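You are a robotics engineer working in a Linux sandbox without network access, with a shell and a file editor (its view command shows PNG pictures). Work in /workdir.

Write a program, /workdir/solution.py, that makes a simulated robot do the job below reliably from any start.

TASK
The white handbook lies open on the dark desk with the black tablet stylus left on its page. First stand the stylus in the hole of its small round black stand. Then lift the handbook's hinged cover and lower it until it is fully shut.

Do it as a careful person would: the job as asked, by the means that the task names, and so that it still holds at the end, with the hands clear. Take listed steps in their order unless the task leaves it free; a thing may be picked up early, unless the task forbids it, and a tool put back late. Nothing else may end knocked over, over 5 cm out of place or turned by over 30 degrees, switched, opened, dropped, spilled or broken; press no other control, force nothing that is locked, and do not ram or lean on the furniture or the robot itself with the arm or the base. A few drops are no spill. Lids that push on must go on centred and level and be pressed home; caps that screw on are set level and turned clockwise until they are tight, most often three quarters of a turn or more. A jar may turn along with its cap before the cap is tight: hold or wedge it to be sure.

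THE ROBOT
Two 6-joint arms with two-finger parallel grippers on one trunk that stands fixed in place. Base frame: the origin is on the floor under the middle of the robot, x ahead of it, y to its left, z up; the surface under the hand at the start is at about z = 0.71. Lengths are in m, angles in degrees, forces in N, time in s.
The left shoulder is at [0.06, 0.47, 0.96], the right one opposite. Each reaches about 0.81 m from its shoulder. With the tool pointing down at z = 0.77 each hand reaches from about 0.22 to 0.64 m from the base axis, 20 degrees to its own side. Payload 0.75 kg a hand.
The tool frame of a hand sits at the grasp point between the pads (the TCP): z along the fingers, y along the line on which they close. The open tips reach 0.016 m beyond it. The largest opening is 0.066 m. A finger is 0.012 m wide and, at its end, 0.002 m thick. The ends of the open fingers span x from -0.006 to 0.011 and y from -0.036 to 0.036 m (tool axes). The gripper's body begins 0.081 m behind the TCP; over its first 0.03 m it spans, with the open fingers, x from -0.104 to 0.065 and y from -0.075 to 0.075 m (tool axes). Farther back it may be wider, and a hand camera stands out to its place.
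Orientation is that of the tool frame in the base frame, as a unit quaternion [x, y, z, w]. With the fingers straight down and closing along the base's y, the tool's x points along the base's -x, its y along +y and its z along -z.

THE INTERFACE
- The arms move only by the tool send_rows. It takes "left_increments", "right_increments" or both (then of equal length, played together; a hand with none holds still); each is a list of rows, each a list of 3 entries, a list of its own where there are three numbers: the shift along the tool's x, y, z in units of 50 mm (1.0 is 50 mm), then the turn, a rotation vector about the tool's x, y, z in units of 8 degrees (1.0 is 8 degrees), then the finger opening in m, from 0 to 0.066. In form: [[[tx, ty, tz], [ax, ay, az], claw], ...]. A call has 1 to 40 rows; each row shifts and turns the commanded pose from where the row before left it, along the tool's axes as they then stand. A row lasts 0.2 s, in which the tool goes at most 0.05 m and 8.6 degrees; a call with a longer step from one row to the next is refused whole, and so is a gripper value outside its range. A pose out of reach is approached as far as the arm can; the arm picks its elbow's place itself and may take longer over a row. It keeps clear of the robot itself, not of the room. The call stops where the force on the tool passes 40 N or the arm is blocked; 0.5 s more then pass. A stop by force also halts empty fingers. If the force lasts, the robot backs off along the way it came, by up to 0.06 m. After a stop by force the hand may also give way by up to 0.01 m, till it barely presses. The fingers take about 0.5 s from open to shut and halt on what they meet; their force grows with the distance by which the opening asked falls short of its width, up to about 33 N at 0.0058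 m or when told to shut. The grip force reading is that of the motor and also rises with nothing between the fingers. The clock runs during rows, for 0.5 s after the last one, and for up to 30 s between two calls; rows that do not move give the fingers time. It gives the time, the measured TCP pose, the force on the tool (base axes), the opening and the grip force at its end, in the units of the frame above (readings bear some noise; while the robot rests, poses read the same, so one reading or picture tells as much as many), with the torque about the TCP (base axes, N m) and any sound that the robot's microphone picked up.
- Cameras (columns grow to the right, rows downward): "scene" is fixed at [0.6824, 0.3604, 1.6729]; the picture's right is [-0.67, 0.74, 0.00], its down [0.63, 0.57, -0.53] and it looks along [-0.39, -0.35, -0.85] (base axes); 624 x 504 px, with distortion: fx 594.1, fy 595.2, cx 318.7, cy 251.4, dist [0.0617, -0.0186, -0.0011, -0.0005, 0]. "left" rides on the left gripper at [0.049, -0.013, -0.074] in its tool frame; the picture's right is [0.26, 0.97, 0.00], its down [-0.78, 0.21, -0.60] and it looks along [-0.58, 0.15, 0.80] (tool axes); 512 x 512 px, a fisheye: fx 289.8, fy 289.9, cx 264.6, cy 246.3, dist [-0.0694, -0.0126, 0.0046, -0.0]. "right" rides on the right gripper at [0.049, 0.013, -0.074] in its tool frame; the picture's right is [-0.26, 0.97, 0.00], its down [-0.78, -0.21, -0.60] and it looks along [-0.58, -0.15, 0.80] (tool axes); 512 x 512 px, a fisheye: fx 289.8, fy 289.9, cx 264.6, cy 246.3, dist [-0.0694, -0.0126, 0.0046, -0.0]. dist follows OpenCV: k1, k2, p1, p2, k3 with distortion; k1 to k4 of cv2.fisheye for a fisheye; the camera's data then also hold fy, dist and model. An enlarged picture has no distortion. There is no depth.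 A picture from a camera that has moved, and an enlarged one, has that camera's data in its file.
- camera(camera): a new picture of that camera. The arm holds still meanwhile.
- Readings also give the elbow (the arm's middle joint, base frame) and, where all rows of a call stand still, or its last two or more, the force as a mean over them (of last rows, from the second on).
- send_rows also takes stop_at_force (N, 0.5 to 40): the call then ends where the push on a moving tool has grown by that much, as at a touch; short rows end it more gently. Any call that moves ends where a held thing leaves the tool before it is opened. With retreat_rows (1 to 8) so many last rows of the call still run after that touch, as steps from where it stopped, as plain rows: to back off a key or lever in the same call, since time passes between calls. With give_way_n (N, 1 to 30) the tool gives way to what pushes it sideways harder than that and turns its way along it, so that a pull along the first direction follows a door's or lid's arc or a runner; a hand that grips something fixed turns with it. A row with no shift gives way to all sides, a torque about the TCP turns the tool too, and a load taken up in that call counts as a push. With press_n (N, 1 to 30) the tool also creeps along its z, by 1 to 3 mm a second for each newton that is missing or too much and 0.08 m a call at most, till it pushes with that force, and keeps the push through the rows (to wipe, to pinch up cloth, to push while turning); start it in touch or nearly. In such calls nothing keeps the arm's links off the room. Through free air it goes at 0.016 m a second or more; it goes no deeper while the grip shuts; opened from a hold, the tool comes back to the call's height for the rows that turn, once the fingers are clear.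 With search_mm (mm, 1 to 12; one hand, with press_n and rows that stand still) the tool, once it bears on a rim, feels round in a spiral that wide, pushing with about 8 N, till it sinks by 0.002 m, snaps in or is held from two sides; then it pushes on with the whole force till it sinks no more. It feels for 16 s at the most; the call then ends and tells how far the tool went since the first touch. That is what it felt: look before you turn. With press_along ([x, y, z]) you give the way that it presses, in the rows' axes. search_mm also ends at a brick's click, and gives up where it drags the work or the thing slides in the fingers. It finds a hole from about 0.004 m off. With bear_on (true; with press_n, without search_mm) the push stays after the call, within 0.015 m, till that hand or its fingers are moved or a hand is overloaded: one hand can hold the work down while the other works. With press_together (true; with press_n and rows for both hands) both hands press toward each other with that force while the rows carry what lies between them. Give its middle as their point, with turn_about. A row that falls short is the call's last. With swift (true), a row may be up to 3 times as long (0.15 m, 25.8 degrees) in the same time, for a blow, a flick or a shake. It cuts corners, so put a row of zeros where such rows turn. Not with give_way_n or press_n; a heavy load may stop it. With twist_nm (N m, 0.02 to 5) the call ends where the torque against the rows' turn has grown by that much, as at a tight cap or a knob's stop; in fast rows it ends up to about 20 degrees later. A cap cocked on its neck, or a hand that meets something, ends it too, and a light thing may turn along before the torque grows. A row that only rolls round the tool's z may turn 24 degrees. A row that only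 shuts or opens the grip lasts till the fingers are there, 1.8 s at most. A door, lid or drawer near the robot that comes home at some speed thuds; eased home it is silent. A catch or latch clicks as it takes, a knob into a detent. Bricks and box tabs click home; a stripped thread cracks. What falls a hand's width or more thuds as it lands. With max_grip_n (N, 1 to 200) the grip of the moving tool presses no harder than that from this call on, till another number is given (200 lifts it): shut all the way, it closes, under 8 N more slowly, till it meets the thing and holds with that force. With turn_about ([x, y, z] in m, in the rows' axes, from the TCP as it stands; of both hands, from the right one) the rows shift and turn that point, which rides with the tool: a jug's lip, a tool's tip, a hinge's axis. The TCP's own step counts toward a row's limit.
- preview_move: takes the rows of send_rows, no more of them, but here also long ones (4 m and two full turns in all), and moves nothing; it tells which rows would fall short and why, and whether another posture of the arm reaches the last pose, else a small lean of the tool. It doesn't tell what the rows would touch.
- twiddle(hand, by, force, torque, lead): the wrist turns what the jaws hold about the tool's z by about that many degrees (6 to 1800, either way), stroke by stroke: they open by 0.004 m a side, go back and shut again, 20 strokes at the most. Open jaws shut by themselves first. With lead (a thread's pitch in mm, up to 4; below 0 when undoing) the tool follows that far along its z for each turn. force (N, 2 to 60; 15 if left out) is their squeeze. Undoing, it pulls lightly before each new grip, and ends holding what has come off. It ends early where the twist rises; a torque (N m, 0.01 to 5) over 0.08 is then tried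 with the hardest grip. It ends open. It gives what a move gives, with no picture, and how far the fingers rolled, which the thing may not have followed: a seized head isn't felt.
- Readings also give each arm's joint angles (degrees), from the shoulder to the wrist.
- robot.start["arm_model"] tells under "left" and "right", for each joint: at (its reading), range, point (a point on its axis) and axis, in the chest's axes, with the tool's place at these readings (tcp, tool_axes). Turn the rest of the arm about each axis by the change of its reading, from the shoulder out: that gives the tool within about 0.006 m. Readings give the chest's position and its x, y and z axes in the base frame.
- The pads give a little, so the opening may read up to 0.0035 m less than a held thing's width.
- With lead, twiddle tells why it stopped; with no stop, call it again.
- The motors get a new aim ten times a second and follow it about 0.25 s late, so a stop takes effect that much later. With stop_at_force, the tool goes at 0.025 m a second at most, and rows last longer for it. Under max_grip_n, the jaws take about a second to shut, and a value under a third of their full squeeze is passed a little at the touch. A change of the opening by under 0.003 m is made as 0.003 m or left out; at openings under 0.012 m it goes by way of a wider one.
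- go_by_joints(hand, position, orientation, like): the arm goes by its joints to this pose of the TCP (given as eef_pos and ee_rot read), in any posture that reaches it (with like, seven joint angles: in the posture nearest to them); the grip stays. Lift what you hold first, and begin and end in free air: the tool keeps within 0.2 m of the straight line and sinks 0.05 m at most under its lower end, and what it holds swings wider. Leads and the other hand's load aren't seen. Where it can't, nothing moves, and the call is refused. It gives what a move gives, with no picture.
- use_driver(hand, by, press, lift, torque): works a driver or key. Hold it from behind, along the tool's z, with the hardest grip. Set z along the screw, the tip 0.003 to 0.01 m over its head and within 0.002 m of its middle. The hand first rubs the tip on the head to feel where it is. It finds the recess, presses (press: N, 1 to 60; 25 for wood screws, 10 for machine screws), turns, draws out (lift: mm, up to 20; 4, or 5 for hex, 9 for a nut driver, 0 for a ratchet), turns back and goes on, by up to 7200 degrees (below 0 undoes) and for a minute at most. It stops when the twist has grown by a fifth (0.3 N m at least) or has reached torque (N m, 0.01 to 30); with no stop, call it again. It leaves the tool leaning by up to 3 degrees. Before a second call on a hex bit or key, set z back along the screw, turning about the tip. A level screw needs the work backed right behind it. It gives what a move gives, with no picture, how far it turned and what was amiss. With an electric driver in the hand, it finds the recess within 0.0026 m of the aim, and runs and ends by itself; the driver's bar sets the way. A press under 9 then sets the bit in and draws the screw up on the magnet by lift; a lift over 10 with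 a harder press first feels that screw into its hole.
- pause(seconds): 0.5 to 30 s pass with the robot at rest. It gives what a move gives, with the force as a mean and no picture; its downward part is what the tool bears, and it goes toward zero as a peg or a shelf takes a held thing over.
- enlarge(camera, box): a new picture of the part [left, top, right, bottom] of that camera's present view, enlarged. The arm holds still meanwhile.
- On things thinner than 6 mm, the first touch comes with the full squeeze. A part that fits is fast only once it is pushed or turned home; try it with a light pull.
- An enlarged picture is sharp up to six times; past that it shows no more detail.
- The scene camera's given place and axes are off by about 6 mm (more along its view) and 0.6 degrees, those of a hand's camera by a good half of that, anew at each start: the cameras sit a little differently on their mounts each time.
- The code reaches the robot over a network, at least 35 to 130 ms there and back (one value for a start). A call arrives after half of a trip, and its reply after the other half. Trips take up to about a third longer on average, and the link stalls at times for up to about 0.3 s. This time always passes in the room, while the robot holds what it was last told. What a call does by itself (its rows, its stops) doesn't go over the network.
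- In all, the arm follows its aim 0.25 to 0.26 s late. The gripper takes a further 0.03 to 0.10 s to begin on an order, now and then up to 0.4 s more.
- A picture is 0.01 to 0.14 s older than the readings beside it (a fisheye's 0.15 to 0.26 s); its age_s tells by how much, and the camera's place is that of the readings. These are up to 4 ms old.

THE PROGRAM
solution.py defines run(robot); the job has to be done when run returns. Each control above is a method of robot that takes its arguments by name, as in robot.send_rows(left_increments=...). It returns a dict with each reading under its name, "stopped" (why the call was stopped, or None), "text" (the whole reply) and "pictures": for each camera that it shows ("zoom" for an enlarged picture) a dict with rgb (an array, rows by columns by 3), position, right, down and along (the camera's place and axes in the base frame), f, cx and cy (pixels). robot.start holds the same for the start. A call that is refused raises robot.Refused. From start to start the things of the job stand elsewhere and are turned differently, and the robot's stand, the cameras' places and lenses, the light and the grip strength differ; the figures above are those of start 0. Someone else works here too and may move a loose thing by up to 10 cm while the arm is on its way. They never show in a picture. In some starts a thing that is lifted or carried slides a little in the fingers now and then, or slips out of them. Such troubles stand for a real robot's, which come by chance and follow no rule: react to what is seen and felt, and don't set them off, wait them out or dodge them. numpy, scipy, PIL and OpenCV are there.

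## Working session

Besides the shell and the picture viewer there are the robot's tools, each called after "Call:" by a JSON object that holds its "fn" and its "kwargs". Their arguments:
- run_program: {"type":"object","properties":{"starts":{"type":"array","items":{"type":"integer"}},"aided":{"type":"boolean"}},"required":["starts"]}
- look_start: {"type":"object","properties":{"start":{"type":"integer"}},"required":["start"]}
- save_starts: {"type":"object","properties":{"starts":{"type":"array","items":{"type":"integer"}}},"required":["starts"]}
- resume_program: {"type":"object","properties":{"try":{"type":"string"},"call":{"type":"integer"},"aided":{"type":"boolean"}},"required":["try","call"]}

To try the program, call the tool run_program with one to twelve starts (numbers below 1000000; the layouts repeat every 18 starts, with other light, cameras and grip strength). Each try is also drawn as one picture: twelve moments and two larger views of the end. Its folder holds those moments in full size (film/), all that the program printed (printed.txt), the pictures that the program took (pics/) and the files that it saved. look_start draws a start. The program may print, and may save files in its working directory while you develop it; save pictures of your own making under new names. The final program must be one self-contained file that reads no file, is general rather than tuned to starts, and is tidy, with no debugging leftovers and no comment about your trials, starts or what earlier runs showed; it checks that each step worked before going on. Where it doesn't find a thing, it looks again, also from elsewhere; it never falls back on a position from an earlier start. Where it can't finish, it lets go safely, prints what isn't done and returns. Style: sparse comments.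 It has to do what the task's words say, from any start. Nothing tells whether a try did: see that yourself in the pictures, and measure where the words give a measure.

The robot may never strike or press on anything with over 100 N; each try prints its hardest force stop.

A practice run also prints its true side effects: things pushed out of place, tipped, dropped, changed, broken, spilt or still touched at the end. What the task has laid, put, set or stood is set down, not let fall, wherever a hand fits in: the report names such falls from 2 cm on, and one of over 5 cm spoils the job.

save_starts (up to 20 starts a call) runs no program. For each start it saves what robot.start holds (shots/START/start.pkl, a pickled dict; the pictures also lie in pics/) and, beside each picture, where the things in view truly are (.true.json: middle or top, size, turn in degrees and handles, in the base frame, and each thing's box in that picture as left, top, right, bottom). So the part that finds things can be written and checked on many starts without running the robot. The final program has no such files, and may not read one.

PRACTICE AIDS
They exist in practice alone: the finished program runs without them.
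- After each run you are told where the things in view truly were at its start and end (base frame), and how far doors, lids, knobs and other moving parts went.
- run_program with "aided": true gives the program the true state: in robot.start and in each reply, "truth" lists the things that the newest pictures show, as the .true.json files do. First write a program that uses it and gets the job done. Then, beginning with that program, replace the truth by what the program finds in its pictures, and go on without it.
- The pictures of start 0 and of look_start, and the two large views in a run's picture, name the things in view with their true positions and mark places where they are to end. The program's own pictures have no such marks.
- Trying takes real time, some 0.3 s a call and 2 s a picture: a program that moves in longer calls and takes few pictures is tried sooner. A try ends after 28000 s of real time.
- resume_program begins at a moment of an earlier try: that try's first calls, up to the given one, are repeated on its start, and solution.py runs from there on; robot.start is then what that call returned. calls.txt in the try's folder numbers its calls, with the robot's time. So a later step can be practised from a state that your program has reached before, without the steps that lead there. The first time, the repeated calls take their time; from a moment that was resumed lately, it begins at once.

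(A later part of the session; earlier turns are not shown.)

```bash
cd /workdir; cp dev/final_033.py solution.py; for r in 305 310 312; do echo == $r; grep -a -E "^(\[[0-9]+\])*(   )?(sight|miss|gripped|touched|STOPPED|NOTE|grasp|reach|stylus)" runs/035_start$r/log.txt | cut -c1-260 | head -24; done
```

```text
== 305
stylus [348.9   5.7 729.5] 1 t=20.4 stylus [[0.344, 0.012, 0.73], -90.0, 91]
grasp (0.07500000000000001, 35.0)
[14][15]   sight [-0.4 -0.1 -0.9] [ 0.1 -0.3  0. ] [-0.6  5.7 -0. ] [-0.   0.   1.1] [0.11, 0.04] p [348.1   3.7 777.2] t=29.5 stylus [[0.387, -0.015, 0.73], -93.0, 91]
stylus [391.9 -21.6 729.5] -3 t=40.1 stylus [[0.387, -0.015, 0.73], -93.0, 91]
grasp (0.07500000000000001, 35.0)
[22][23]   sight [-0.1  0.9  0.3] [ 0.2 -0.1  0. ] [ 1.1  0.6 -0. ] [-0.  -0.  -0.7] [0.78, 0.81] p [391.9 -21.  778.6] t=50.0 stylus [[0.387, -0.015, 0.73], -93.0, 91]
[24][25]   sight [ 0.5 -0.2 -0.6] [-0.2  0.2 -0.3] [0.7 0.2 0.1] [-0.  -0.1 -0.1] [0.81, 0.77] p [392.6 -22.6 760.5] t=53.4 stylus [[0.387, -0.015, 0.73], -93.0, 91]
[26][27]   sight [-0.1  1.7  0.4] [-0.1  0.2 -0.4] [ 1.1  0.6 -0. ] [-0.  -0.2 -0.3] [0.69, 0.69] p [393.7 -21.2 744.3] t=58.6 stylus [[0.387, -0.015, 0.73], -93.0, 91]
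   miss [ 1.2 -0.1 -0.5]
   gripped 0.01 t=62.5 stylus [[0.385, -0.017, 0.759], -92.0, 90]
   reach right 8 [0.9 0.4 1.7]
== 310
stylus [358.8  15.6 729.5] 0 t=21.7 stylus [[0.344, 0.013, 0.73], -90.0, 91]
grasp (0.07500000000000001, 35.0)
[14][15]   sight [-0.1 -0.2 -1. ] [-0.  -0.3 -0. ] [-1.1  5.6 -0. ] [-0.   0.   5.1] [0.15, 0.04] p [357.3  15.8 777.2] t=32.4 stylus [[0.415, -0.026, 0.73], -96.0, 91]
stylus [430.  -22.6 729.5] -6 t=43.3 stylus [[0.415, -0.026, 0.73], -96.0, 91]
grasp (0.07500000000000001, 35.0)
[22][23]   sight [-1.6  1.5  2.2] [-0.1  0.2 -0.1] [ 1.  -1.  -0.1] [0.  0.  0.7] [0.58, 0.61] p [429.5 -24.5 778.8] t=55.0 stylus [[0.415, -0.026, 0.73], -96.0, 91]
[24][25]   sight [0.1 0.8 0.9] [-0.1  0.4 -0.4] [-1.1  0.5 -0. ] [-0.  -0.1 -0.1] [0.55, 0.57] p [431.5 -22.1 759.8] t=58.7 stylus [[0.415, -0.026, 0.73], -96.0, 91]
[26][27]   sight [0.3 1.1 0.5] [-0.2  0.4 -0.5] [-0.6  0.6 -0. ] [-0.  -0.2 -0.3] [0.5, 0.43] p [429.4 -23.3 744.4] t=70.4 stylus [[0.415, -0.026, 0.73], -96.0, 91]
   miss [-0.2  0.4 -0.4]
   gripped 0.0099 t=74.4 stylus [[0.412, -0.028, 0.761], -95.0, 90]
NOTE 245.0 heard thud
== 312
stylus [344.6 -42.1 729.5] 0 t=19.3 stylus [[0.344, -0.038, 0.73], -90.0, 91]
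grasp (0.07500000000000001, 35.0)
[14][15]   sight [0.3 1.2 0.5] [-0.1  0.4 -0.2] [ 1.  -1.5 -0.1] [ 0.   0.  -0.6] [0.68, 0.72] p [346.2 -42.3 778.5] t=30.0 stylus [[0.344, -0.038, 0.73], -90.0, 91]
[16][17]   sight [-0.7  2.1 -0.2] [-0.2 -0.   0.2] [ 1.5  0.3 -0.1] [-0.  -0.1  0.1] [0.72, 0.74] p [345.5 -43.9 759.8] t=32.4 stylus [[0.344, -0.038, 0.73], -90.0, 91]
   touched [1.3 3.5 1.6]
[18][19]   sight [-0.4  0.8 -0.4] [-0.8  0.4 -0.1] [-0.7  1.3 -0.1] [-0.  -0.2  0.1] [0.7, 0.66] p [346.7 -43.9 746.8] t=54.3 stylus [[0.344, -0.038, 0.73], -90.0, 91]
   miss [ 0.1  1.6 -2.1]
   gripped 0.0099 t=58.1 stylus [[0.344, -0.041, 0.763], -90.0, 91]
NOTE 227.1 heard thud
```

```bash
cd /workdir; cmp solution.py dev/final_033.py && echo final in place; for r in 033_start305 033_start310 034_start312; do echo == $r; sed -n 19,62p runs/$r/calls.txt | awk '{printf "%s:%s:%s ", $1,$2,substr($4,1,4)}'; echo; ls runs/$r/pics | grep png | sed -n 14,22p | tr '\n' ' '; echo; done
python3 - <<'EOF'
import glob,cv2,numpy as np
rows=[]
for r in ('033_start305','033_start310','034_start312'):
    ps=sorted(glob.glob('/workdir/runs/%s/pics/*.png'%r))
    rs=[p for p in ps if p.endswith('right.png')][3:]
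    ims=[cv2.resize(cv2.imread(p),(380,380)) for p in (rs[1],rs[3],rs[4],rs[5],rs[7])]
    for im,p in zip(ims,(rs[1],rs[3],rs[4],rs[5],rs[7])): cv2.putText(im,r[9:]+' '+p[-13:-4],(4,16),0,0.55,(0,255,0),1)
    rows.append(np.hstack(ims))
cv2.imwrite('/tmp/m.jpg',np.vstack(rows))
EOF
```

```text
final in place
== 033_start305
19:22.6:enla 20:26.2:send 21:28.0:send 22:28.1:came 23:29.6:send 24:29.7:came 25:31.0:send 26:31.1:came 27:32.3:send 28:33.2:send 29:34.2:send 30:35.2:send 31:37.2:send 32:38.2:send 33:40.2:send 34:41.2:send 35:42.2:send 36:43.2:send 37:44.2:send 38:44.2:came 39:45.4:send 40:46.8:send 41:49.4:send 42:52.2:send 43:55.4:send 44:55.5:came 45:55.9:came 46:56.7:enla 47:56.8:came 48:57.5:enla 49:61.2:send 50:63.0:send 51:63.0:came 52:64.6:send 53:65.6:send 54:65.7:came 55:67.0:send 56:69.0:send 57:69.1:came 58:70.3:send 59:71.3:send 60:72.3:send 61:73.5:send 62:74.5:send 
026_right.png 028_right.png 030_right.png 044_right.png 052_scene.png 053_scene.png 054_zoom.png 055_scene.png 056_zoom.png 
== 033_start310
19:24.3:enla 20:28.0:send 21:29.9:send 22:30.0:came 23:31.6:send 24:31.8:came 25:33.1:send 26:35.2:send 27:36.2:send 28:38.3:send 29:38.4:came 30:39.6:send 31:40.6:send 32:41.7:send 33:42.7:send 34:43.8:send 35:44.8:send 36:45.8:send 37:46.9:send 38:47.9:send 39:49.0:send 40:51.0:send 41:53.0:send 42:55.1:send 43:57.1:send 44:59.2:send 45:59.3:came 46:60.5:send 47:62.0:send 48:64.6:send 49:67.5:send 50:70.5:send 51:70.7:came 52:71.2:came 53:72.0:enla 54:72.1:came 55:72.9:enla 56:76.6:send 57:78.5:send 58:78.6:came 59:80.2:send 60:80.3:came 61:81.7:send 62:83.8:send 
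026_right.png 028_right.png 034_right.png 054_right.png 062_scene.png 063_scene.png 064_zoom.png 065_scene.png 066_zoom.png 
== 034_start312
19:24.6:send 20:26.4:send 21:26.5:came 22:28.0:send 23:28.1:came 24:29.4:send 25:31.4:send 26:31.5:came 27:32.6:send 28:33.6:send 29:34.6:send 30:35.5:send 31:36.5:send 32:37.5:send 33:38.5:send 34:39.5:send 35:40.4:send 36:41.4:send 37:43.4:send 38:45.4:send 39:47.3:send 40:49.3:send 41:51.3:send 42:53.3:send 43:54.3:send 44:56.2:send 45:58.3:send 46:60.3:send 47:61.3:send 48:62.3:send 49:62.4:came 50:64.1:send 51:66.1:send 52:68.8:send 53:75.5:send 54:78.1:send 55:83.3:send 56:83.4:came 57:83.5:enla 58:90.0:send 59:90.0:came 60:90.2:came 61:90.3:enla 62:92.6:send 
025_right.png 027_right.png 031_right.png 059_right.png 069_scene.png 070_zoom.png 073_left.png 074_left.png 075_zoom.png 
```

View /tmp/m.jpg

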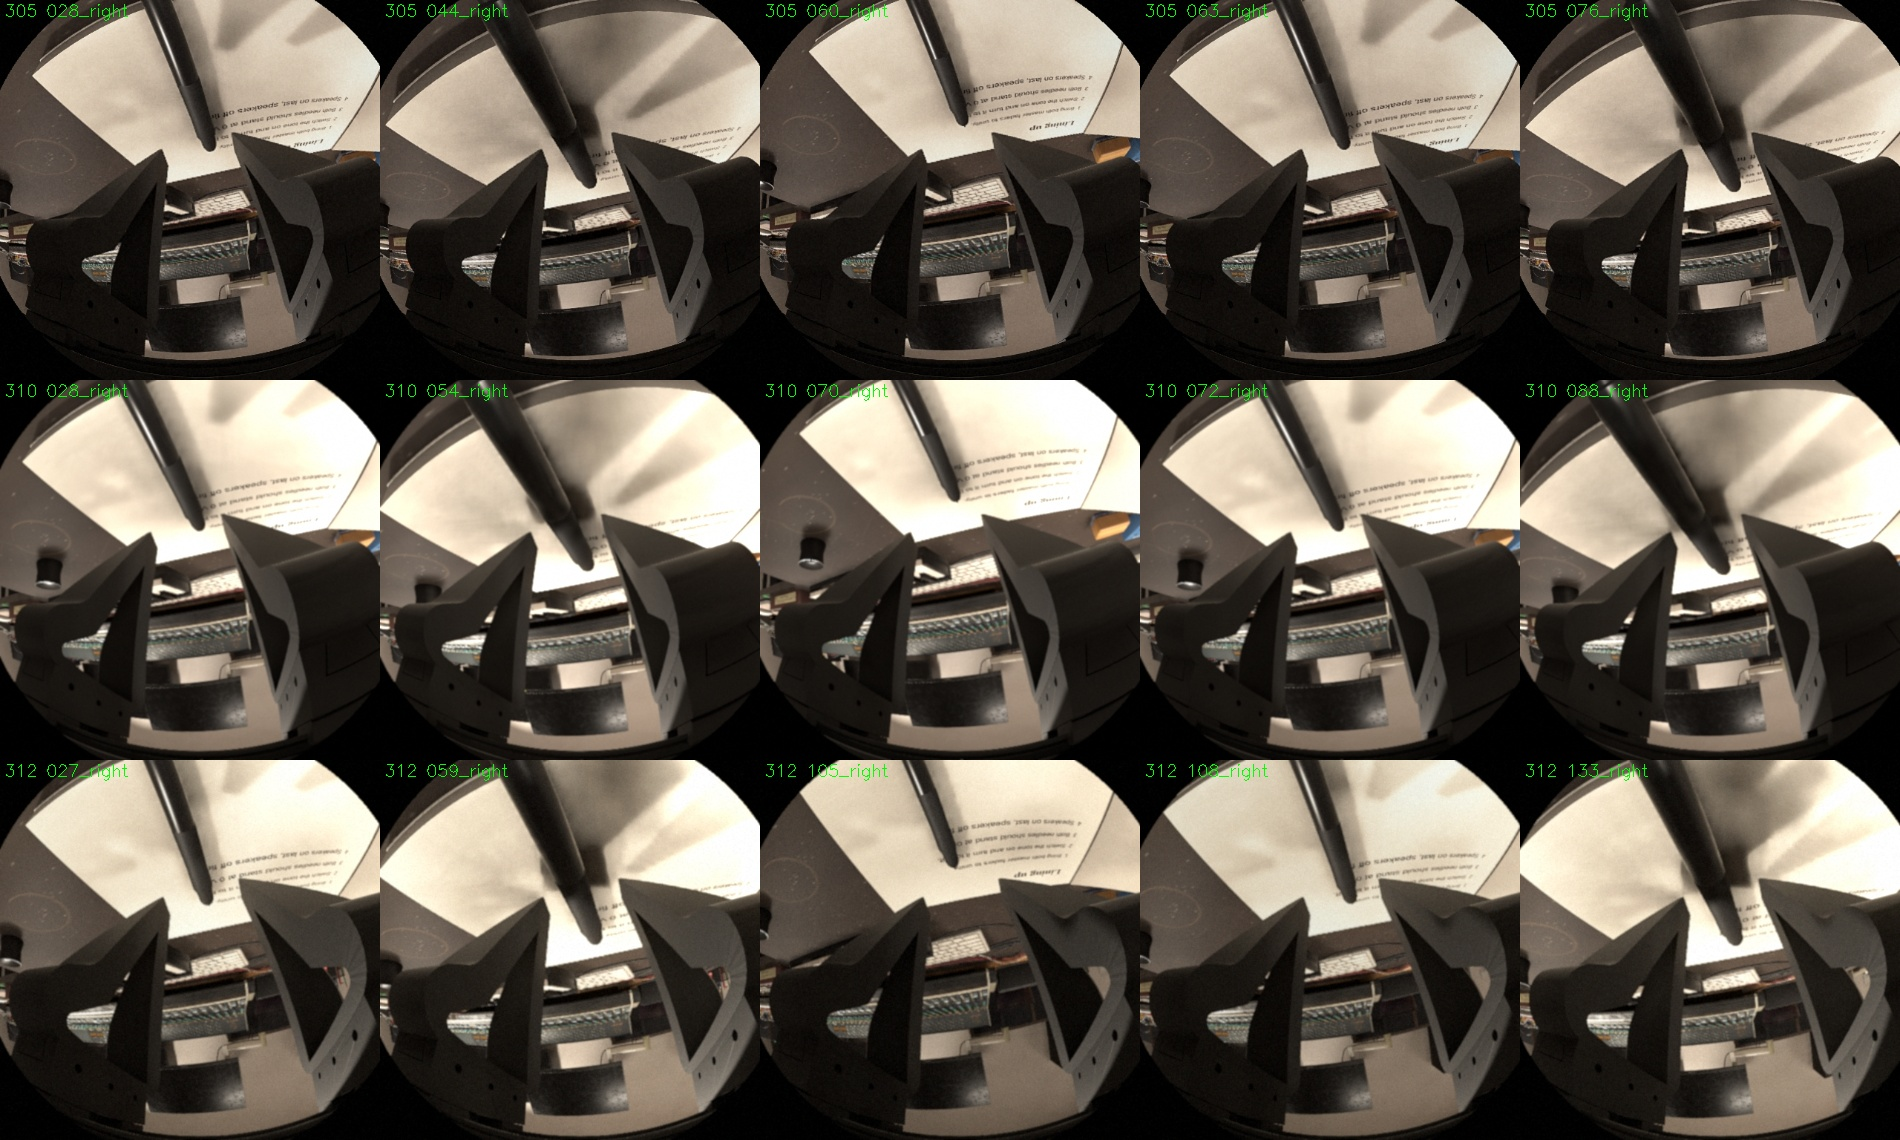

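```bash
cd /workdir && cmp solution.py dev/final_033.py && echo same && wc -l solution.py && ls && ls dev && cat dev/build.sh
```

```text
same
1268 solution.py
__pycache__
dev
pics
runs
shots
solution.py
start0
arm.py
build.sh
cam.py
cases.pkl
core.py
dbg.py
e1.py
e2.py
e3.py
e4.py
e5.py
e6.py
e7.py
e_final.py
ed.py
final_030.py
final_033.py
heavy0.pkl
heavy1.pkl
kin.py
lib0.py
list.py
m.png
m2.png
m_left_0.png
m_left_1.png
m_left_2.png
m_right_0.png
m_right_1.png
m_right_2.png
m_scene_0.png
m_scene_1.png
m_scene_2.png
main.py
main_022.py
main_024.py
main_026.py
main_030.py
main_v1.py
mont.py
off.py
r_cover.py
r_drop.py
r_look.py
r_low.py
r_oor.py
r_pat.py
shapes.py
t1.py
t10.py
t11.py
t12.py
t13.py
t14.py
t15.py
t16.py
t17.py
t18.py
t19.py
t2.py
t20.py
t21.py
t22.py
t23.py
t24.py
t25.py
t26.py
t27.py
t28.py
t29.py
t3.py
t30.py
t31.py
t32.py
t33.py
t34.py
t35.py
t36.py
t37.py
t38.py
t39.py
t4.py
t40.py
t41.py
t5.py
t6.py
t7.py
t8.py
t9.py
v115.png
var0.pkl
var1.pkl
varb0.pkl
varb1.pkl
#!/bin/sh
cd /workdir/dev
if [ "$1" = final ]; then grep -v '#D$' main.py > ../solution.py; else cat main.py dbg.py $1 > ../solution.py; fi
python3 -m py_compile ../solution.py
```

```bash
cd /workdir && sed -n 1,460p solution.py
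```

```text
"""Stands the stylus in its stand, then shuts the handbook."""
import copy
import itertools
from operator import itemgetter

import cv2
import numpy as np
from scipy.optimize import least_squares
from scipy.spatial.transform import Rotation

X, Y, Z = np.eye(3)
DOWN = np.diag([-1.0, 1.0, -1.0])

DESK = 0.71
PAGE = DESK + 0.0135
BOOK_WIDTH, BOOK_LENGTH = 0.2, 0.22
HINGE = np.array([0, BOOK_LENGTH / 2, PAGE + 0.002])
COVER_OPEN = 170.0
STAND_TOP, HOLE_BOTTOM = DESK + 0.03, DESK + 0.0035
STYLUS_LENGTH, STYLUS_RADIUS = 0.153, 0.006
# Distances from the nib, and the radii there.
STYLUS_SHAPE = np.array([[0, 4, 5, 11, 15, 26, 32, 50, 70, 86, 87, 130, 145, 146, 151.5, 153],
                         [0.4, 0.7, 1.4, 4.5, 5.3, 5.4, 6.6, 6.2, 6.0, 5.9, 5.4, 5.4, 4.5, 3.3, 3.2, 1.7]]) / 1000
STATIONS = np.r_[5:14:1.5, 16:84:4, 91:144:5, 148, 150, 152.3] / 1000

SIDES = ("left", "right")
SHOULDERS = {"left": np.array([0.06, 0.47, 0.96]), "right": np.array([0.06, -0.47, 0.96])}
UPPER_ARM, FOREARM, HAND, STRETCH = 0.3059, 0.3, 0.2, 0.592
OPEN, AJAR = 0.066, 0.034
PAD = np.array([0.006, 0, 0.0115])
FINGERTIP = np.array([0.005, OPEN / 2, 0.016])
GRIPPER_BOXES = np.array([[[-0.012, -0.045, -0.03], [0.02, 0.045, 0.016]],
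                          [[-0.028, -0.058, -0.081], [0.028, 0.058, -0.03]],
                          [[-0.033, -0.075, -0.11], [0.033, 0.075, -0.081]],
                          [[0.033, -0.025, -0.095], [0.065, 0.025, -0.074]],
                          [[-0.104, -0.024, -0.145], [-0.03, 0.024, -0.105]],
                          [[-0.035, -0.04, -0.235], [0.035, 0.04, -0.11]]])
TRAVEL = 1.0


class Unfinished(Exception):
    pass


def norm(v):
    return np.linalg.norm(v, axis=-1)


def unit(v):
    return v / (norm(v)[..., None] + 1e-12)


def clipped(v, limit):
    return unit(v) * min(norm(v), limit)


def spin(vector):
    return cv2.Rodrigues(np.asarray(vector, float))[0]


def rot(axis, degrees):
    return spin(np.radians(degrees) * axis)


def turn_between(R0, R1):
    return Rotation.from_matrix(R1 @ R0.T).as_rotvec()


def bearing(v):
    return np.degrees(np.arctan2(v[1], v[0]))


def at_height(p, z):
    return np.array([p[0], p[1], z])


def grid(*axes):
    return np.array(list(itertools.product(*axes)), float)


def steps(limit, step):
    return np.arange(-limit, limit + step / 2, step)


PLATFORM = np.concatenate([grid([0.178], steps(0.6, 0.015), [0.775, 0.795, 0.815, 0.835]),
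                           grid([0.1, 0.125, 0.15], steps(0.6, 0.03), [0.835])])


class View:
    """A picture with its camera model; hidden pixels read as NaN."""

    def __init__(self, picture):
        self.rgb = picture["rgb"]
        self.gray = cv2.GaussianBlur(self.rgb.astype(np.float32).mean(2), (0, 0), 0.8)
        self.p = np.array(picture["position"], float)
        axes = np.array([picture["right"], picture["down"], picture["along"]], float)
        self.R = Rotation.from_matrix(axes.T).as_matrix()
        self.f = np.array([picture["f"], picture.get("fy", picture["f"])])
        self.c = np.array([picture["cx"], picture["cy"]])
        self.fisheye = picture.get("model") == "fisheye"
        self.k = np.array(picture.get("dist", np.zeros(5)), float)

    def moved(self, x):
        view = copy.copy(self)
        view.p, view.R = self.p + x[:3], spin(x[3:6]) @ self.R
        return view

    def tinted(self):
        """The view by colour more than by brightness: the stylus is grey, the desk and the shadows on it brown."""
        view = copy.copy(self)
        red, _, blue = cv2.split(cv2.GaussianBlur(self.rgb.astype(np.float32), (0, 0), 1.3) + 8)
        warmth = red / blue / np.median(red / blue)
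        view.gray = 100 * np.minimum(self.gray / np.nanmedian(self.gray), 2) ** 0.25 * np.clip(warmth ** 5, 0.2, 2)
        return view

    def turned(self, seems, point):
        """The view in which what seemed to lie at one place lies at another."""
        return self.moved(np.r_[0, 0, 0, np.cross(unit(seems - self.p), unit(point - self.p))])

    def project(self, points):
        q, k = (points - self.p) @ self.R, self.k
        if self.fisheye:
            r = np.hypot(q[..., 0], q[..., 1]) + 1e-12
            t = np.minimum(np.arctan2(r, q[..., 2]), 1.6)
            m = q[..., :2] * (t * np.polyval([k[3], k[2], k[1], k[0], 1], t * t) / r)[..., None]
        else:
            m = q[..., :2] / np.maximum(q[..., 2:], 1e-3)
            r2 = np.minimum((m * m).sum(-1, keepdims=True), 2.0)
            m = m * (np.polyval([k[4], k[1], k[0], 1], r2) + 2 * m @ k[[3, 2], None]) + r2 * k[[3, 2]]
        return m * self.f + self.c

    def pixels(self, length, point):
        return length * self.f[0] / norm(point - self.p)

    def box(self, points):
        """The part of the picture to enlarge so that the points are in it."""
        size, uv = np.array(self.gray.shape[::-1]), self.project(points)
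        half = size / 2 * np.clip((np.ptp(uv, axis=0) / size).max(), 1 / 6, 0.9)
        middle = np.clip((uv.min(0) + uv.max(0)) / 2, half, size - half)
        return np.r_[middle - half, middle + half].astype(int).tolist()

    def sample(self, uv):
        h, w = self.gray.shape
        u, v = uv[..., 0], uv[..., 1]
        inside = (u >= 0) & (v >= 0) & (u < w - 1) & (v < h - 1)
        u, v = np.where(inside, u, 0), np.where(inside, v, 0)
        i, j = v.astype(int), u.astype(int)
        a, b, g = v - i, u - j, self.gray
        value = (1 - a) * ((1 - b) * g[i, j] + b * g[i, j + 1]) + a * ((1 - b) * g[i + 1, j] + b * g[i + 1, j + 1])
        return np.where(inside, value, np.nan)

    def trace(self, outline):
        """Pixels of an outline and their normals toward the bright side."""
        point = outline[..., 0, :]
        uv = self.project(point)
        along = self.project(point + 1e-4 * outline[..., 1, :]) - uv
        bright = self.project(point + 1e-4 * outline[..., 2, :]) - uv
        normal = unit(along[..., ::-1] * [1, -1])
        return uv, normal * np.sign((normal * bright).sum(-1, keepdims=True))

    def contrast(self, uv, normal, gap):
        return np.log((self.sample(uv + gap * normal) + 10) / (self.sample(uv - gap * normal) + 10))

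    def score(self, outline, gap, cap, toll=0.0):
        """Up to 1: how well the picture is dark on the outline's one side and bright on its other."""
        return np.nan_to_num(np.clip(self.contrast(*self.trace(outline), gap) / cap, -1, 1) - toll).mean(-1)

    def edges(self, outline, reach, least):
        """The strongest dark-to-bright step within reach pixels of each outline point."""
        uv, normal = self.trace(outline)
        offsets = steps(reach + 1.5, 0.5)
        profile = self.sample(uv[:, None] + offsets[:, None] * normal[:, None])
        rise = np.nan_to_num(profile[:, 4:] - profile[:, :-4])
        best = 1 + (rise * np.exp(-0.3 * (offsets[2:-2] / reach) ** 2))[:, 1:-1].argmax(1)
        a, b, c = (rise[np.arange(len(uv)), best + i] for i in (-1, 0, 1))
        shift = offsets[2 + best] + 0.25 * np.clip((c - a) / np.maximum(2 * b - a - c, 1e-6), -1, 1)
        found = uv + shift[:, None] * normal
        return found, normal, (b >= a) & (b >= c) & (self.contrast(found, normal, 2.0) > least)


def fit(model, x, sigma, reaches, least):
    """Fits model(x) -> [(view, outline)] to the pictures' edges under a prior of zero mean.

    Returns x and, for each outline, which of its points lie on an edge.
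    """
    x, sigma = np.array(x, float), np.array(sigma, float)
    for reach in reaches:
        hits = [view.edges(outline, reach, least) for view, outline in model(x)]
        usable = np.concatenate([hit[2] for hit in hits])

        def misses(x):
            return np.concatenate([((view.project(outline[:, 0]) - found) * normal).sum(1)
                                   for (view, outline), (found, normal, _) in zip(model(x), hits)])

        miss = misses(x)
        slopes = np.stack([(misses(x + 0.01 * d) - miss) / 0.01 for d in np.diag(sigma)], 1)
        step, scale = np.zeros(len(x)), max(reach / 4, 0.7)
        for _ in range(6):
            weight = usable / (1 + ((miss + slopes @ step) / (1.5 * scale)) ** 2) ** 2 / (1.5 * scale) ** 2
            step = -np.linalg.solve(slopes.T @ (slopes * weight[:, None]) + np.eye(len(x)),
                                    slopes.T @ (weight * miss) + x / sigma)
        x = x + step * sigma
    seen = np.split(usable & (np.abs(misses(x)) < 1.3), np.cumsum([len(hit[2]) for hit in hits])[:-1])
    return x, seen


# An outline has one row for each point: the point, the way along the edge, the way to its bright side.

def edge(a, b, bright, n):
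    a, b = np.asarray(a, float), np.asarray(b, float)
    points = a + ((np.arange(n) + 1) / (n + 1))[:, None] * (b - a)
    return np.stack([points, np.tile(b - a, (n, 1)), np.tile(bright, (n, 1))], 1)


def circle(radius, height, bright, angles):
    out = np.stack([np.cos(angles), np.sin(angles), 0 * angles], 1)
    return np.stack([radius * out + height * Z, np.cross(Z, out), bright * out], 1)


def shifted(outline, shifts):
    return outline + np.asarray(shifts)[..., None, None, :] * [[1], [0], [0]]


def finger_outline(opening):
    corners = np.array([[0.0157, 0.0128, -0.014], [0.0093, 0.0001, 0.016],
                        [-0.0003, -0.0002, 0.016], [-0.0108, 0.0025, -0.014]]) + opening / 2 * Y
    one = np.concatenate([edge(corners[0], corners[1], X + Z, 14), edge(corners[1], corners[2], -Y, 4),
                          edge(corners[2], corners[3], -Y, 14)])
    return np.concatenate([one, one * [1, -1, 1]])


def hide_gripper(view, opening):
    """Blanks the fingers and the lens's rim; the view is in the tool frame."""
    finger = np.array([[0.0095, 0, 0.016], [-0.001, 0, 0.016], [0.026, 0.024, -0.05], [0.026, 0.005, -0.05],
                       [-0.027, 0.005, -0.058], [-0.027, 0.025, -0.058], [0.028, 0.026, -0.075],
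                       [0.028, 0.005, -0.075], [-0.027, 0.005, -0.08], [-0.027, 0.025, -0.08]]) + opening / 2 * Y
    mask = np.zeros(view.gray.shape, np.uint8)
    t = np.linspace(0, 1, 9)[:, None, None, None]
    for side in (1, -1):
        points = (t * finger + (1 - t) * finger[:, None]).reshape(-1, 3) * [1, side, 1]
        if not view.fisheye:
            points = points[(points - view.p) @ view.R[:, 2] > 0.01]
        if len(points):
            cv2.fillConvexPoly(mask, cv2.convexHull(view.project(points).astype(np.int32)), 1)
    mask = cv2.dilate(mask, np.ones((7, 7), np.uint8)) > 0
    if view.fisheye:
        v, u = np.indices(mask.shape)
        mask |= np.hypot(u - view.c[0], v - view.c[1]) > 0.96 * view.f[0]
    view.gray = np.where(mask, np.nan, view.gray)


def peaks(scores, count, radius):
    scores = scores.copy()
    for _ in range(count):
        i, j = np.unravel_index(scores.argmax(), scores.shape)
        yield i, j
        scores[max(i - radius, 0):i + radius + 1, max(j - radius, 0):j + radius + 1] = -9


class Book:
    """The handbook's frame: the middle of its page block, with the hinge along x on the +y side."""

    def __init__(self, x, y, yaw):
        self.p, self.R, self.angle = np.array([x, y, 0]), rot(Z, yaw), COVER_OPEN

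    def point(self, local):
        return self.p + local @ self.R.T

    def placed(self, outline):
        return shifted(outline @ self.R.T, self.p)

    def page(self, n=24):
        w, h = BOOK_WIDTH / 2 - 0.0005, BOOK_LENGTH / 2
        return self.placed(np.concatenate([edge([-w, -h, PAGE], [w, -h, PAGE], Y, n),
                                           edge([-w, -h, PAGE], [-w, h, PAGE], X, n),
                                           edge([w, -h, PAGE], [w, h, PAGE], -X, n)]))

    def cover(self, angle=COVER_OPEN, n=24):
        w, out = BOOK_WIDTH / 2 * X, rot(X, -angle) @ -Y
        end = HINGE + BOOK_LENGTH * out
        return self.placed(np.concatenate([edge(HINGE - w, end - w, X, n), edge(HINGE + w, end + w, -X, n),
                                           edge(end - w, end + w, -out, n)]))

    def spine(self, n=24):
        return self.placed(edge(HINGE - BOOK_WIDTH / 2 * X, HINGE + BOOK_WIDTH / 2 * X, -Y, n))

    def outline(self, n=24):
        return np.concatenate([self.page(n), self.cover(self.angle, n)])

    def top(self, point):
        """The height of what lies under a point."""
        x, y, _ = self.R.T @ (point - self.p)
        if abs(x) > BOOK_WIDTH / 2 or not -BOOK_LENGTH / 2 < y < 1.5 * BOOK_LENGTH:
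            return DESK
        return PAGE if y < HINGE[1] else HINGE[2] - (y - HINGE[1]) * np.tan(np.radians(COVER_OPEN))

    def bears(self, stylus):
        return self.top(stylus.middle) > DESK

    def rest(self, ends):
        """The heights of the two ends of a stylus that lies between them."""
        along, slopes = steps(1, 0.04), steps(0.03, 0.0003)
        under = [self.top(ends.mean(0) + t * (ends[1] - ends[0]) / 2) for t in along]
        middles = (under - np.outer(slopes, along)).max(1) + 0.001 * np.abs(slopes)
        return middles.min() + STYLUS_RADIUS + slopes[middles.argmin()] * np.array([-1, 1])


def search_book(view, around, reach):
    shifts = around + grid(steps(reach, 0.01), steps(reach, 0.01), [0])
    gap = view.pixels(0.012, at_height(around, PAGE))
    trials = [(yaw, view.score(shifted(Book(0, 0, yaw).outline(8), shifts), gap, 0.8)) for yaw in steps(40, 5)]
    yaw, scores = max(trials, key=lambda trial: trial[1].max())
    return np.r_[shifts[scores.argmax(), :2], yaw]


def match_book(view, book, span, doubt):
    """The correction that lays a view on the book's outline and how well it does so, or None."""
    outline, turns = book.outline(), np.radians(grid(*[steps(span, 2)] * 3))
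    trials = np.einsum("nij,mki->nmkj", Rotation.from_rotvec(turns).as_matrix(), shifted(outline[::2], -view.p))
    turn = turns[(view.score(shifted(trials, view.p), 8, 0.7, 0.35) - 0.3 * norm(turns) ** 2).argmax()]
    x, (seen,) = fit(lambda x: [(view.moved(x), outline)], np.r_[0, 0, 0, turn],
                     [doubt] * 3 + [0.08] * 3, (16, 12, 8, 5, 3, 2), 0.2)
    missing = (~seen & ~np.isnan(view.contrast(*view.moved(x).trace(outline), 2))).sum()
    sides = (seen.reshape(6, -1).sum(1) >= 5).sum()
    if sides >= 2 and seen.sum() >= max(24, 0.85 * missing) and norm(x[:3]) < 0.015 + 2 * doubt:
        return x, seen.sum() - missing
    return None


class Stylus:
    """The nib's place and the direction from it to the back end."""

    def __init__(self, nib, axis):
        self.nib, self.axis = nib, unit(axis)
        self.middle = self.point(STYLUS_LENGTH / 2)

    def point(self, s):
        return self.nib + np.multiply.outer(s, self.axis)

    def moved(self, x, about=STYLUS_LENGTH / 2):
        axis = spin(x[3:6]) @ self.axis
        return Stylus(self.point(about) + x[:3] - about * axis, axis)

    def carried(self, p, R):
        return Stylus(p + R @ self.nib, R @ self.axis)

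    def seen_from(self, p, R):
        return self.carried(-R.T @ p, R.T)

    def flipped(self):
        return Stylus(self.point(STYLUS_LENGTH), -self.axis)

    def outline(self, view, stations=STATIONS):
        s = stations[:, None]
        radius = np.interp(s, *STYLUS_SHAPE)
        slope = (np.interp(s + 3e-4, *STYLUS_SHAPE) - np.interp(s - 3e-4, *STYLUS_SHAPE)) / 6e-4
        centre = self.point(stations)
        sight = view.p - centre
        height = sight @ self.axis[:, None]
        toward = sight - height * self.axis
        cos = np.clip((radius + slope * height) / norm(toward)[:, None], -0.99, 0.99)
        sides = []
        for sign in (1, -1):
            out = cos * unit(toward) + sign * np.sqrt(1 - cos ** 2) * np.cross(self.axis, unit(toward))
            normal = out - slope * self.axis
            sides.append(np.stack([centre + radius * out, np.cross(normal, unit(sight)), normal], 1))
        return np.concatenate(sides)


def stylus_candidates(view, book, count=3):
    """Long dark streaks on the desk or the book, best first."""
    cell = 0.002
    xs, ys = book.p[0] + np.arange(-0.2, 0.2, cell), book.p[1] + np.arange(-0.5, 0.36, cell)
    plane = np.stack(np.broadcast_arrays(xs[:, None], ys, PAGE + STYLUS_RADIUS), -1)
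    shade = np.log(view.sample(view.project(plane)) + 10).astype(np.float32)
    yaws, scores = np.arange(0, 180, 4), []
    for yaw in yaws:
        d = rot(Z, yaw)[:2, 0]
        side = np.round(0.011 / cell * np.array([-d[1], d[0]])).astype(int)
        ridge = np.minimum(np.roll(shade, side, (0, 1)), np.roll(shade, -side, (0, 1))) - shade
        ridge = np.nan_to_num(np.clip(ridge, -0.3, 0.3) + 0.1 * np.clip(ridge, 0, 1))
        line = np.zeros((75, 75), np.float32)
        line[tuple(np.round(37 + np.outer(d, steps(35, 0.5))).astype(int))] = 1
        scores.append(cv2.filter2D(ridge, -1, line / line.sum(), borderType=cv2.BORDER_CONSTANT))
    scores = np.array(scores)[:, xs < book.p[0] + 0.14]
    for i, j in peaks(scores.max(0), count, 15):
        ends = plane[i, j] + np.outer([-0.5, 0.5], STYLUS_LENGTH * rot(Z, yaws[scores[:, i, j].argmax()]) @ X)
        for _ in range(3):
            ends = view.p + (ends - view.p) * ((book.rest(ends) - view.p[2]) / (ends[:, 2] - view.p[2]))[:, None]
        axis = unit(ends[1] - ends[0])
        yield Stylus(ends.mean(0) - STYLUS_LENGTH / 2 * axis, axis)


def lying_sigma(stylus):
    """How far a stylus on the paper may be from a guess: little in height where it lies level."""
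    level = abs(stylus.axis[2]) < 0.02 and stylus.middle[2] < PAGE + STYLUS_RADIUS + 0.002
    return [0.01, 0.01, 0.0004, 0.008, 0.008, 0.1] if level else [0.01, 0.01, 0.005, 0.08, 0.08, 0.1]


def align_stylus(view, guess, normal, limits, cap, stations=STATIONS, about=STYLUS_LENGTH / 2):
    """The best shift and turn of a stylus in a plane, within limits (along, across, degrees), and its score."""
    shifts = grid(steps(limits[0], 0.002), steps(limits[1], 0.001)) @ [guess.axis, unit(np.cross(normal, guess.axis))]
    gap, trials = np.clip(view.pixels(0.0015, guess.middle), 2, 7), []
    for turn in np.radians(steps(limits[2], 1))[:, None] * normal:
        outline = guess.moved(np.r_[0, 0, 0, turn], about).outline(view, stations)
        scores = view.score(shifted(outline, shifts), gap, cap) - 30 * norm(shifts) ** 2 - 3 * norm(turn) ** 2
        trials.append((np.r_[shifts[scores.argmax()], turn], scores.max()))
    return max(trials, key=itemgetter(1))


def fit_on_paper(view, guess):
    """The stylus near a guess, and how well it matches (over 1 if well enough)."""
    start = guess.moved(align_stylus(view, guess, Z, (0.02, 0.008, 4), 0.8)[0])
    x, (seen,) = fit(lambda x: [(view, start.moved(x).outline(view))], np.zeros(6),
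                     lying_sigma(start), (6, 4, 3, 2, 2), 0.1)
    return start.moved(x), seen.mean() / 0.5


def fit_on_desk(view, guess):
    """The same on the dark desk. A streak with something bright all along it is that thing's rim."""
    x, score = align_stylus(view.tinted(), guess, Z, (0.024, 0.01, 6), 0.15)
    outline = guess.moved(x).outline(view)
    beside = view.sample(view.project(outline[:, 0] + 0.004 * outline[:, 2])).reshape(2, -1)
    rim = (beside > 1.5 * np.nanmedian(view.gray)).mean(1).max() > 0.6
    return guess.moved(x), 0 if rim else score / 0.85


def stand_outline(view, centre):
    """The hole (first 24 points), the bright rim and the foot."""
    around = np.linspace(0, 2 * np.pi, 24, endpoint=False)
    front = np.radians(bearing(view.p - centre)) + np.linspace(-1.5, 1.5, 16)
    return shifted(np.concatenate([circle(0.006, STAND_TOP - 0.0066, 1, around), circle(0.0194, STAND_TOP, 1, around),
                                   circle(0.021, STAND_TOP, -1, around), circle(0.0216, DESK, 1, front)]),
                   centre - DESK * Z)


def stand_scores(view, centre, shifts):
    outline, mm = stand_outline(view, centre), view.pixels(0.001, centre)
    return (view.score(shifted(outline[:24:2], shifts), 2.5 * mm, 0.7)
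            + view.score(shifted(outline[1:24:2], shifts), max(0.8 * mm, 1), 0.7) / 2
            + view.score(shifted(outline[72::2], shifts), 3 * mm, 0.4)
            + view.score(shifted(outline[24:72:2], shifts), max(0.8 * mm, 1), 0.25))


def stand_candidates(view, book, count=4):
    xs, ys = np.arange(-0.2, 0.2, 0.0025), np.arange(-0.48, -0.1, 0.0025)
    middle = at_height(book.p, DESK) + [0, -0.27, 0]
    shifts = grid(xs, ys + 0.27, [0])
    scores = stand_scores(view, middle, shifts).reshape(len(xs), len(ys))
    return [middle + shifts[i * len(ys) + j] for i, j in peaks(scores, count, 8)]


def fit_stand(view, guess, reach):
    """Where the stand appears near a guess, or None."""
    shifts = grid(steps(reach, 0.001), steps(reach, 0.001), [0])
    guess = guess + shifts[stand_scores(view, guess, shifts).argmax()]
    x, (seen,) = fit(lambda x: [(view, stand_outline(view, guess + x))], np.zeros(3),
                     [0.005, 0.005, 0.001], (5, 4, 3, 2, 2), 0.08)
    hole = view.score(stand_outline(view, guess + x)[:24], view.pixels(0.002, guess), 0.5)
    return guess + x if hole > 0.5 and seen[:24].sum() >= 11 and seen.sum() >= 30 else None
```

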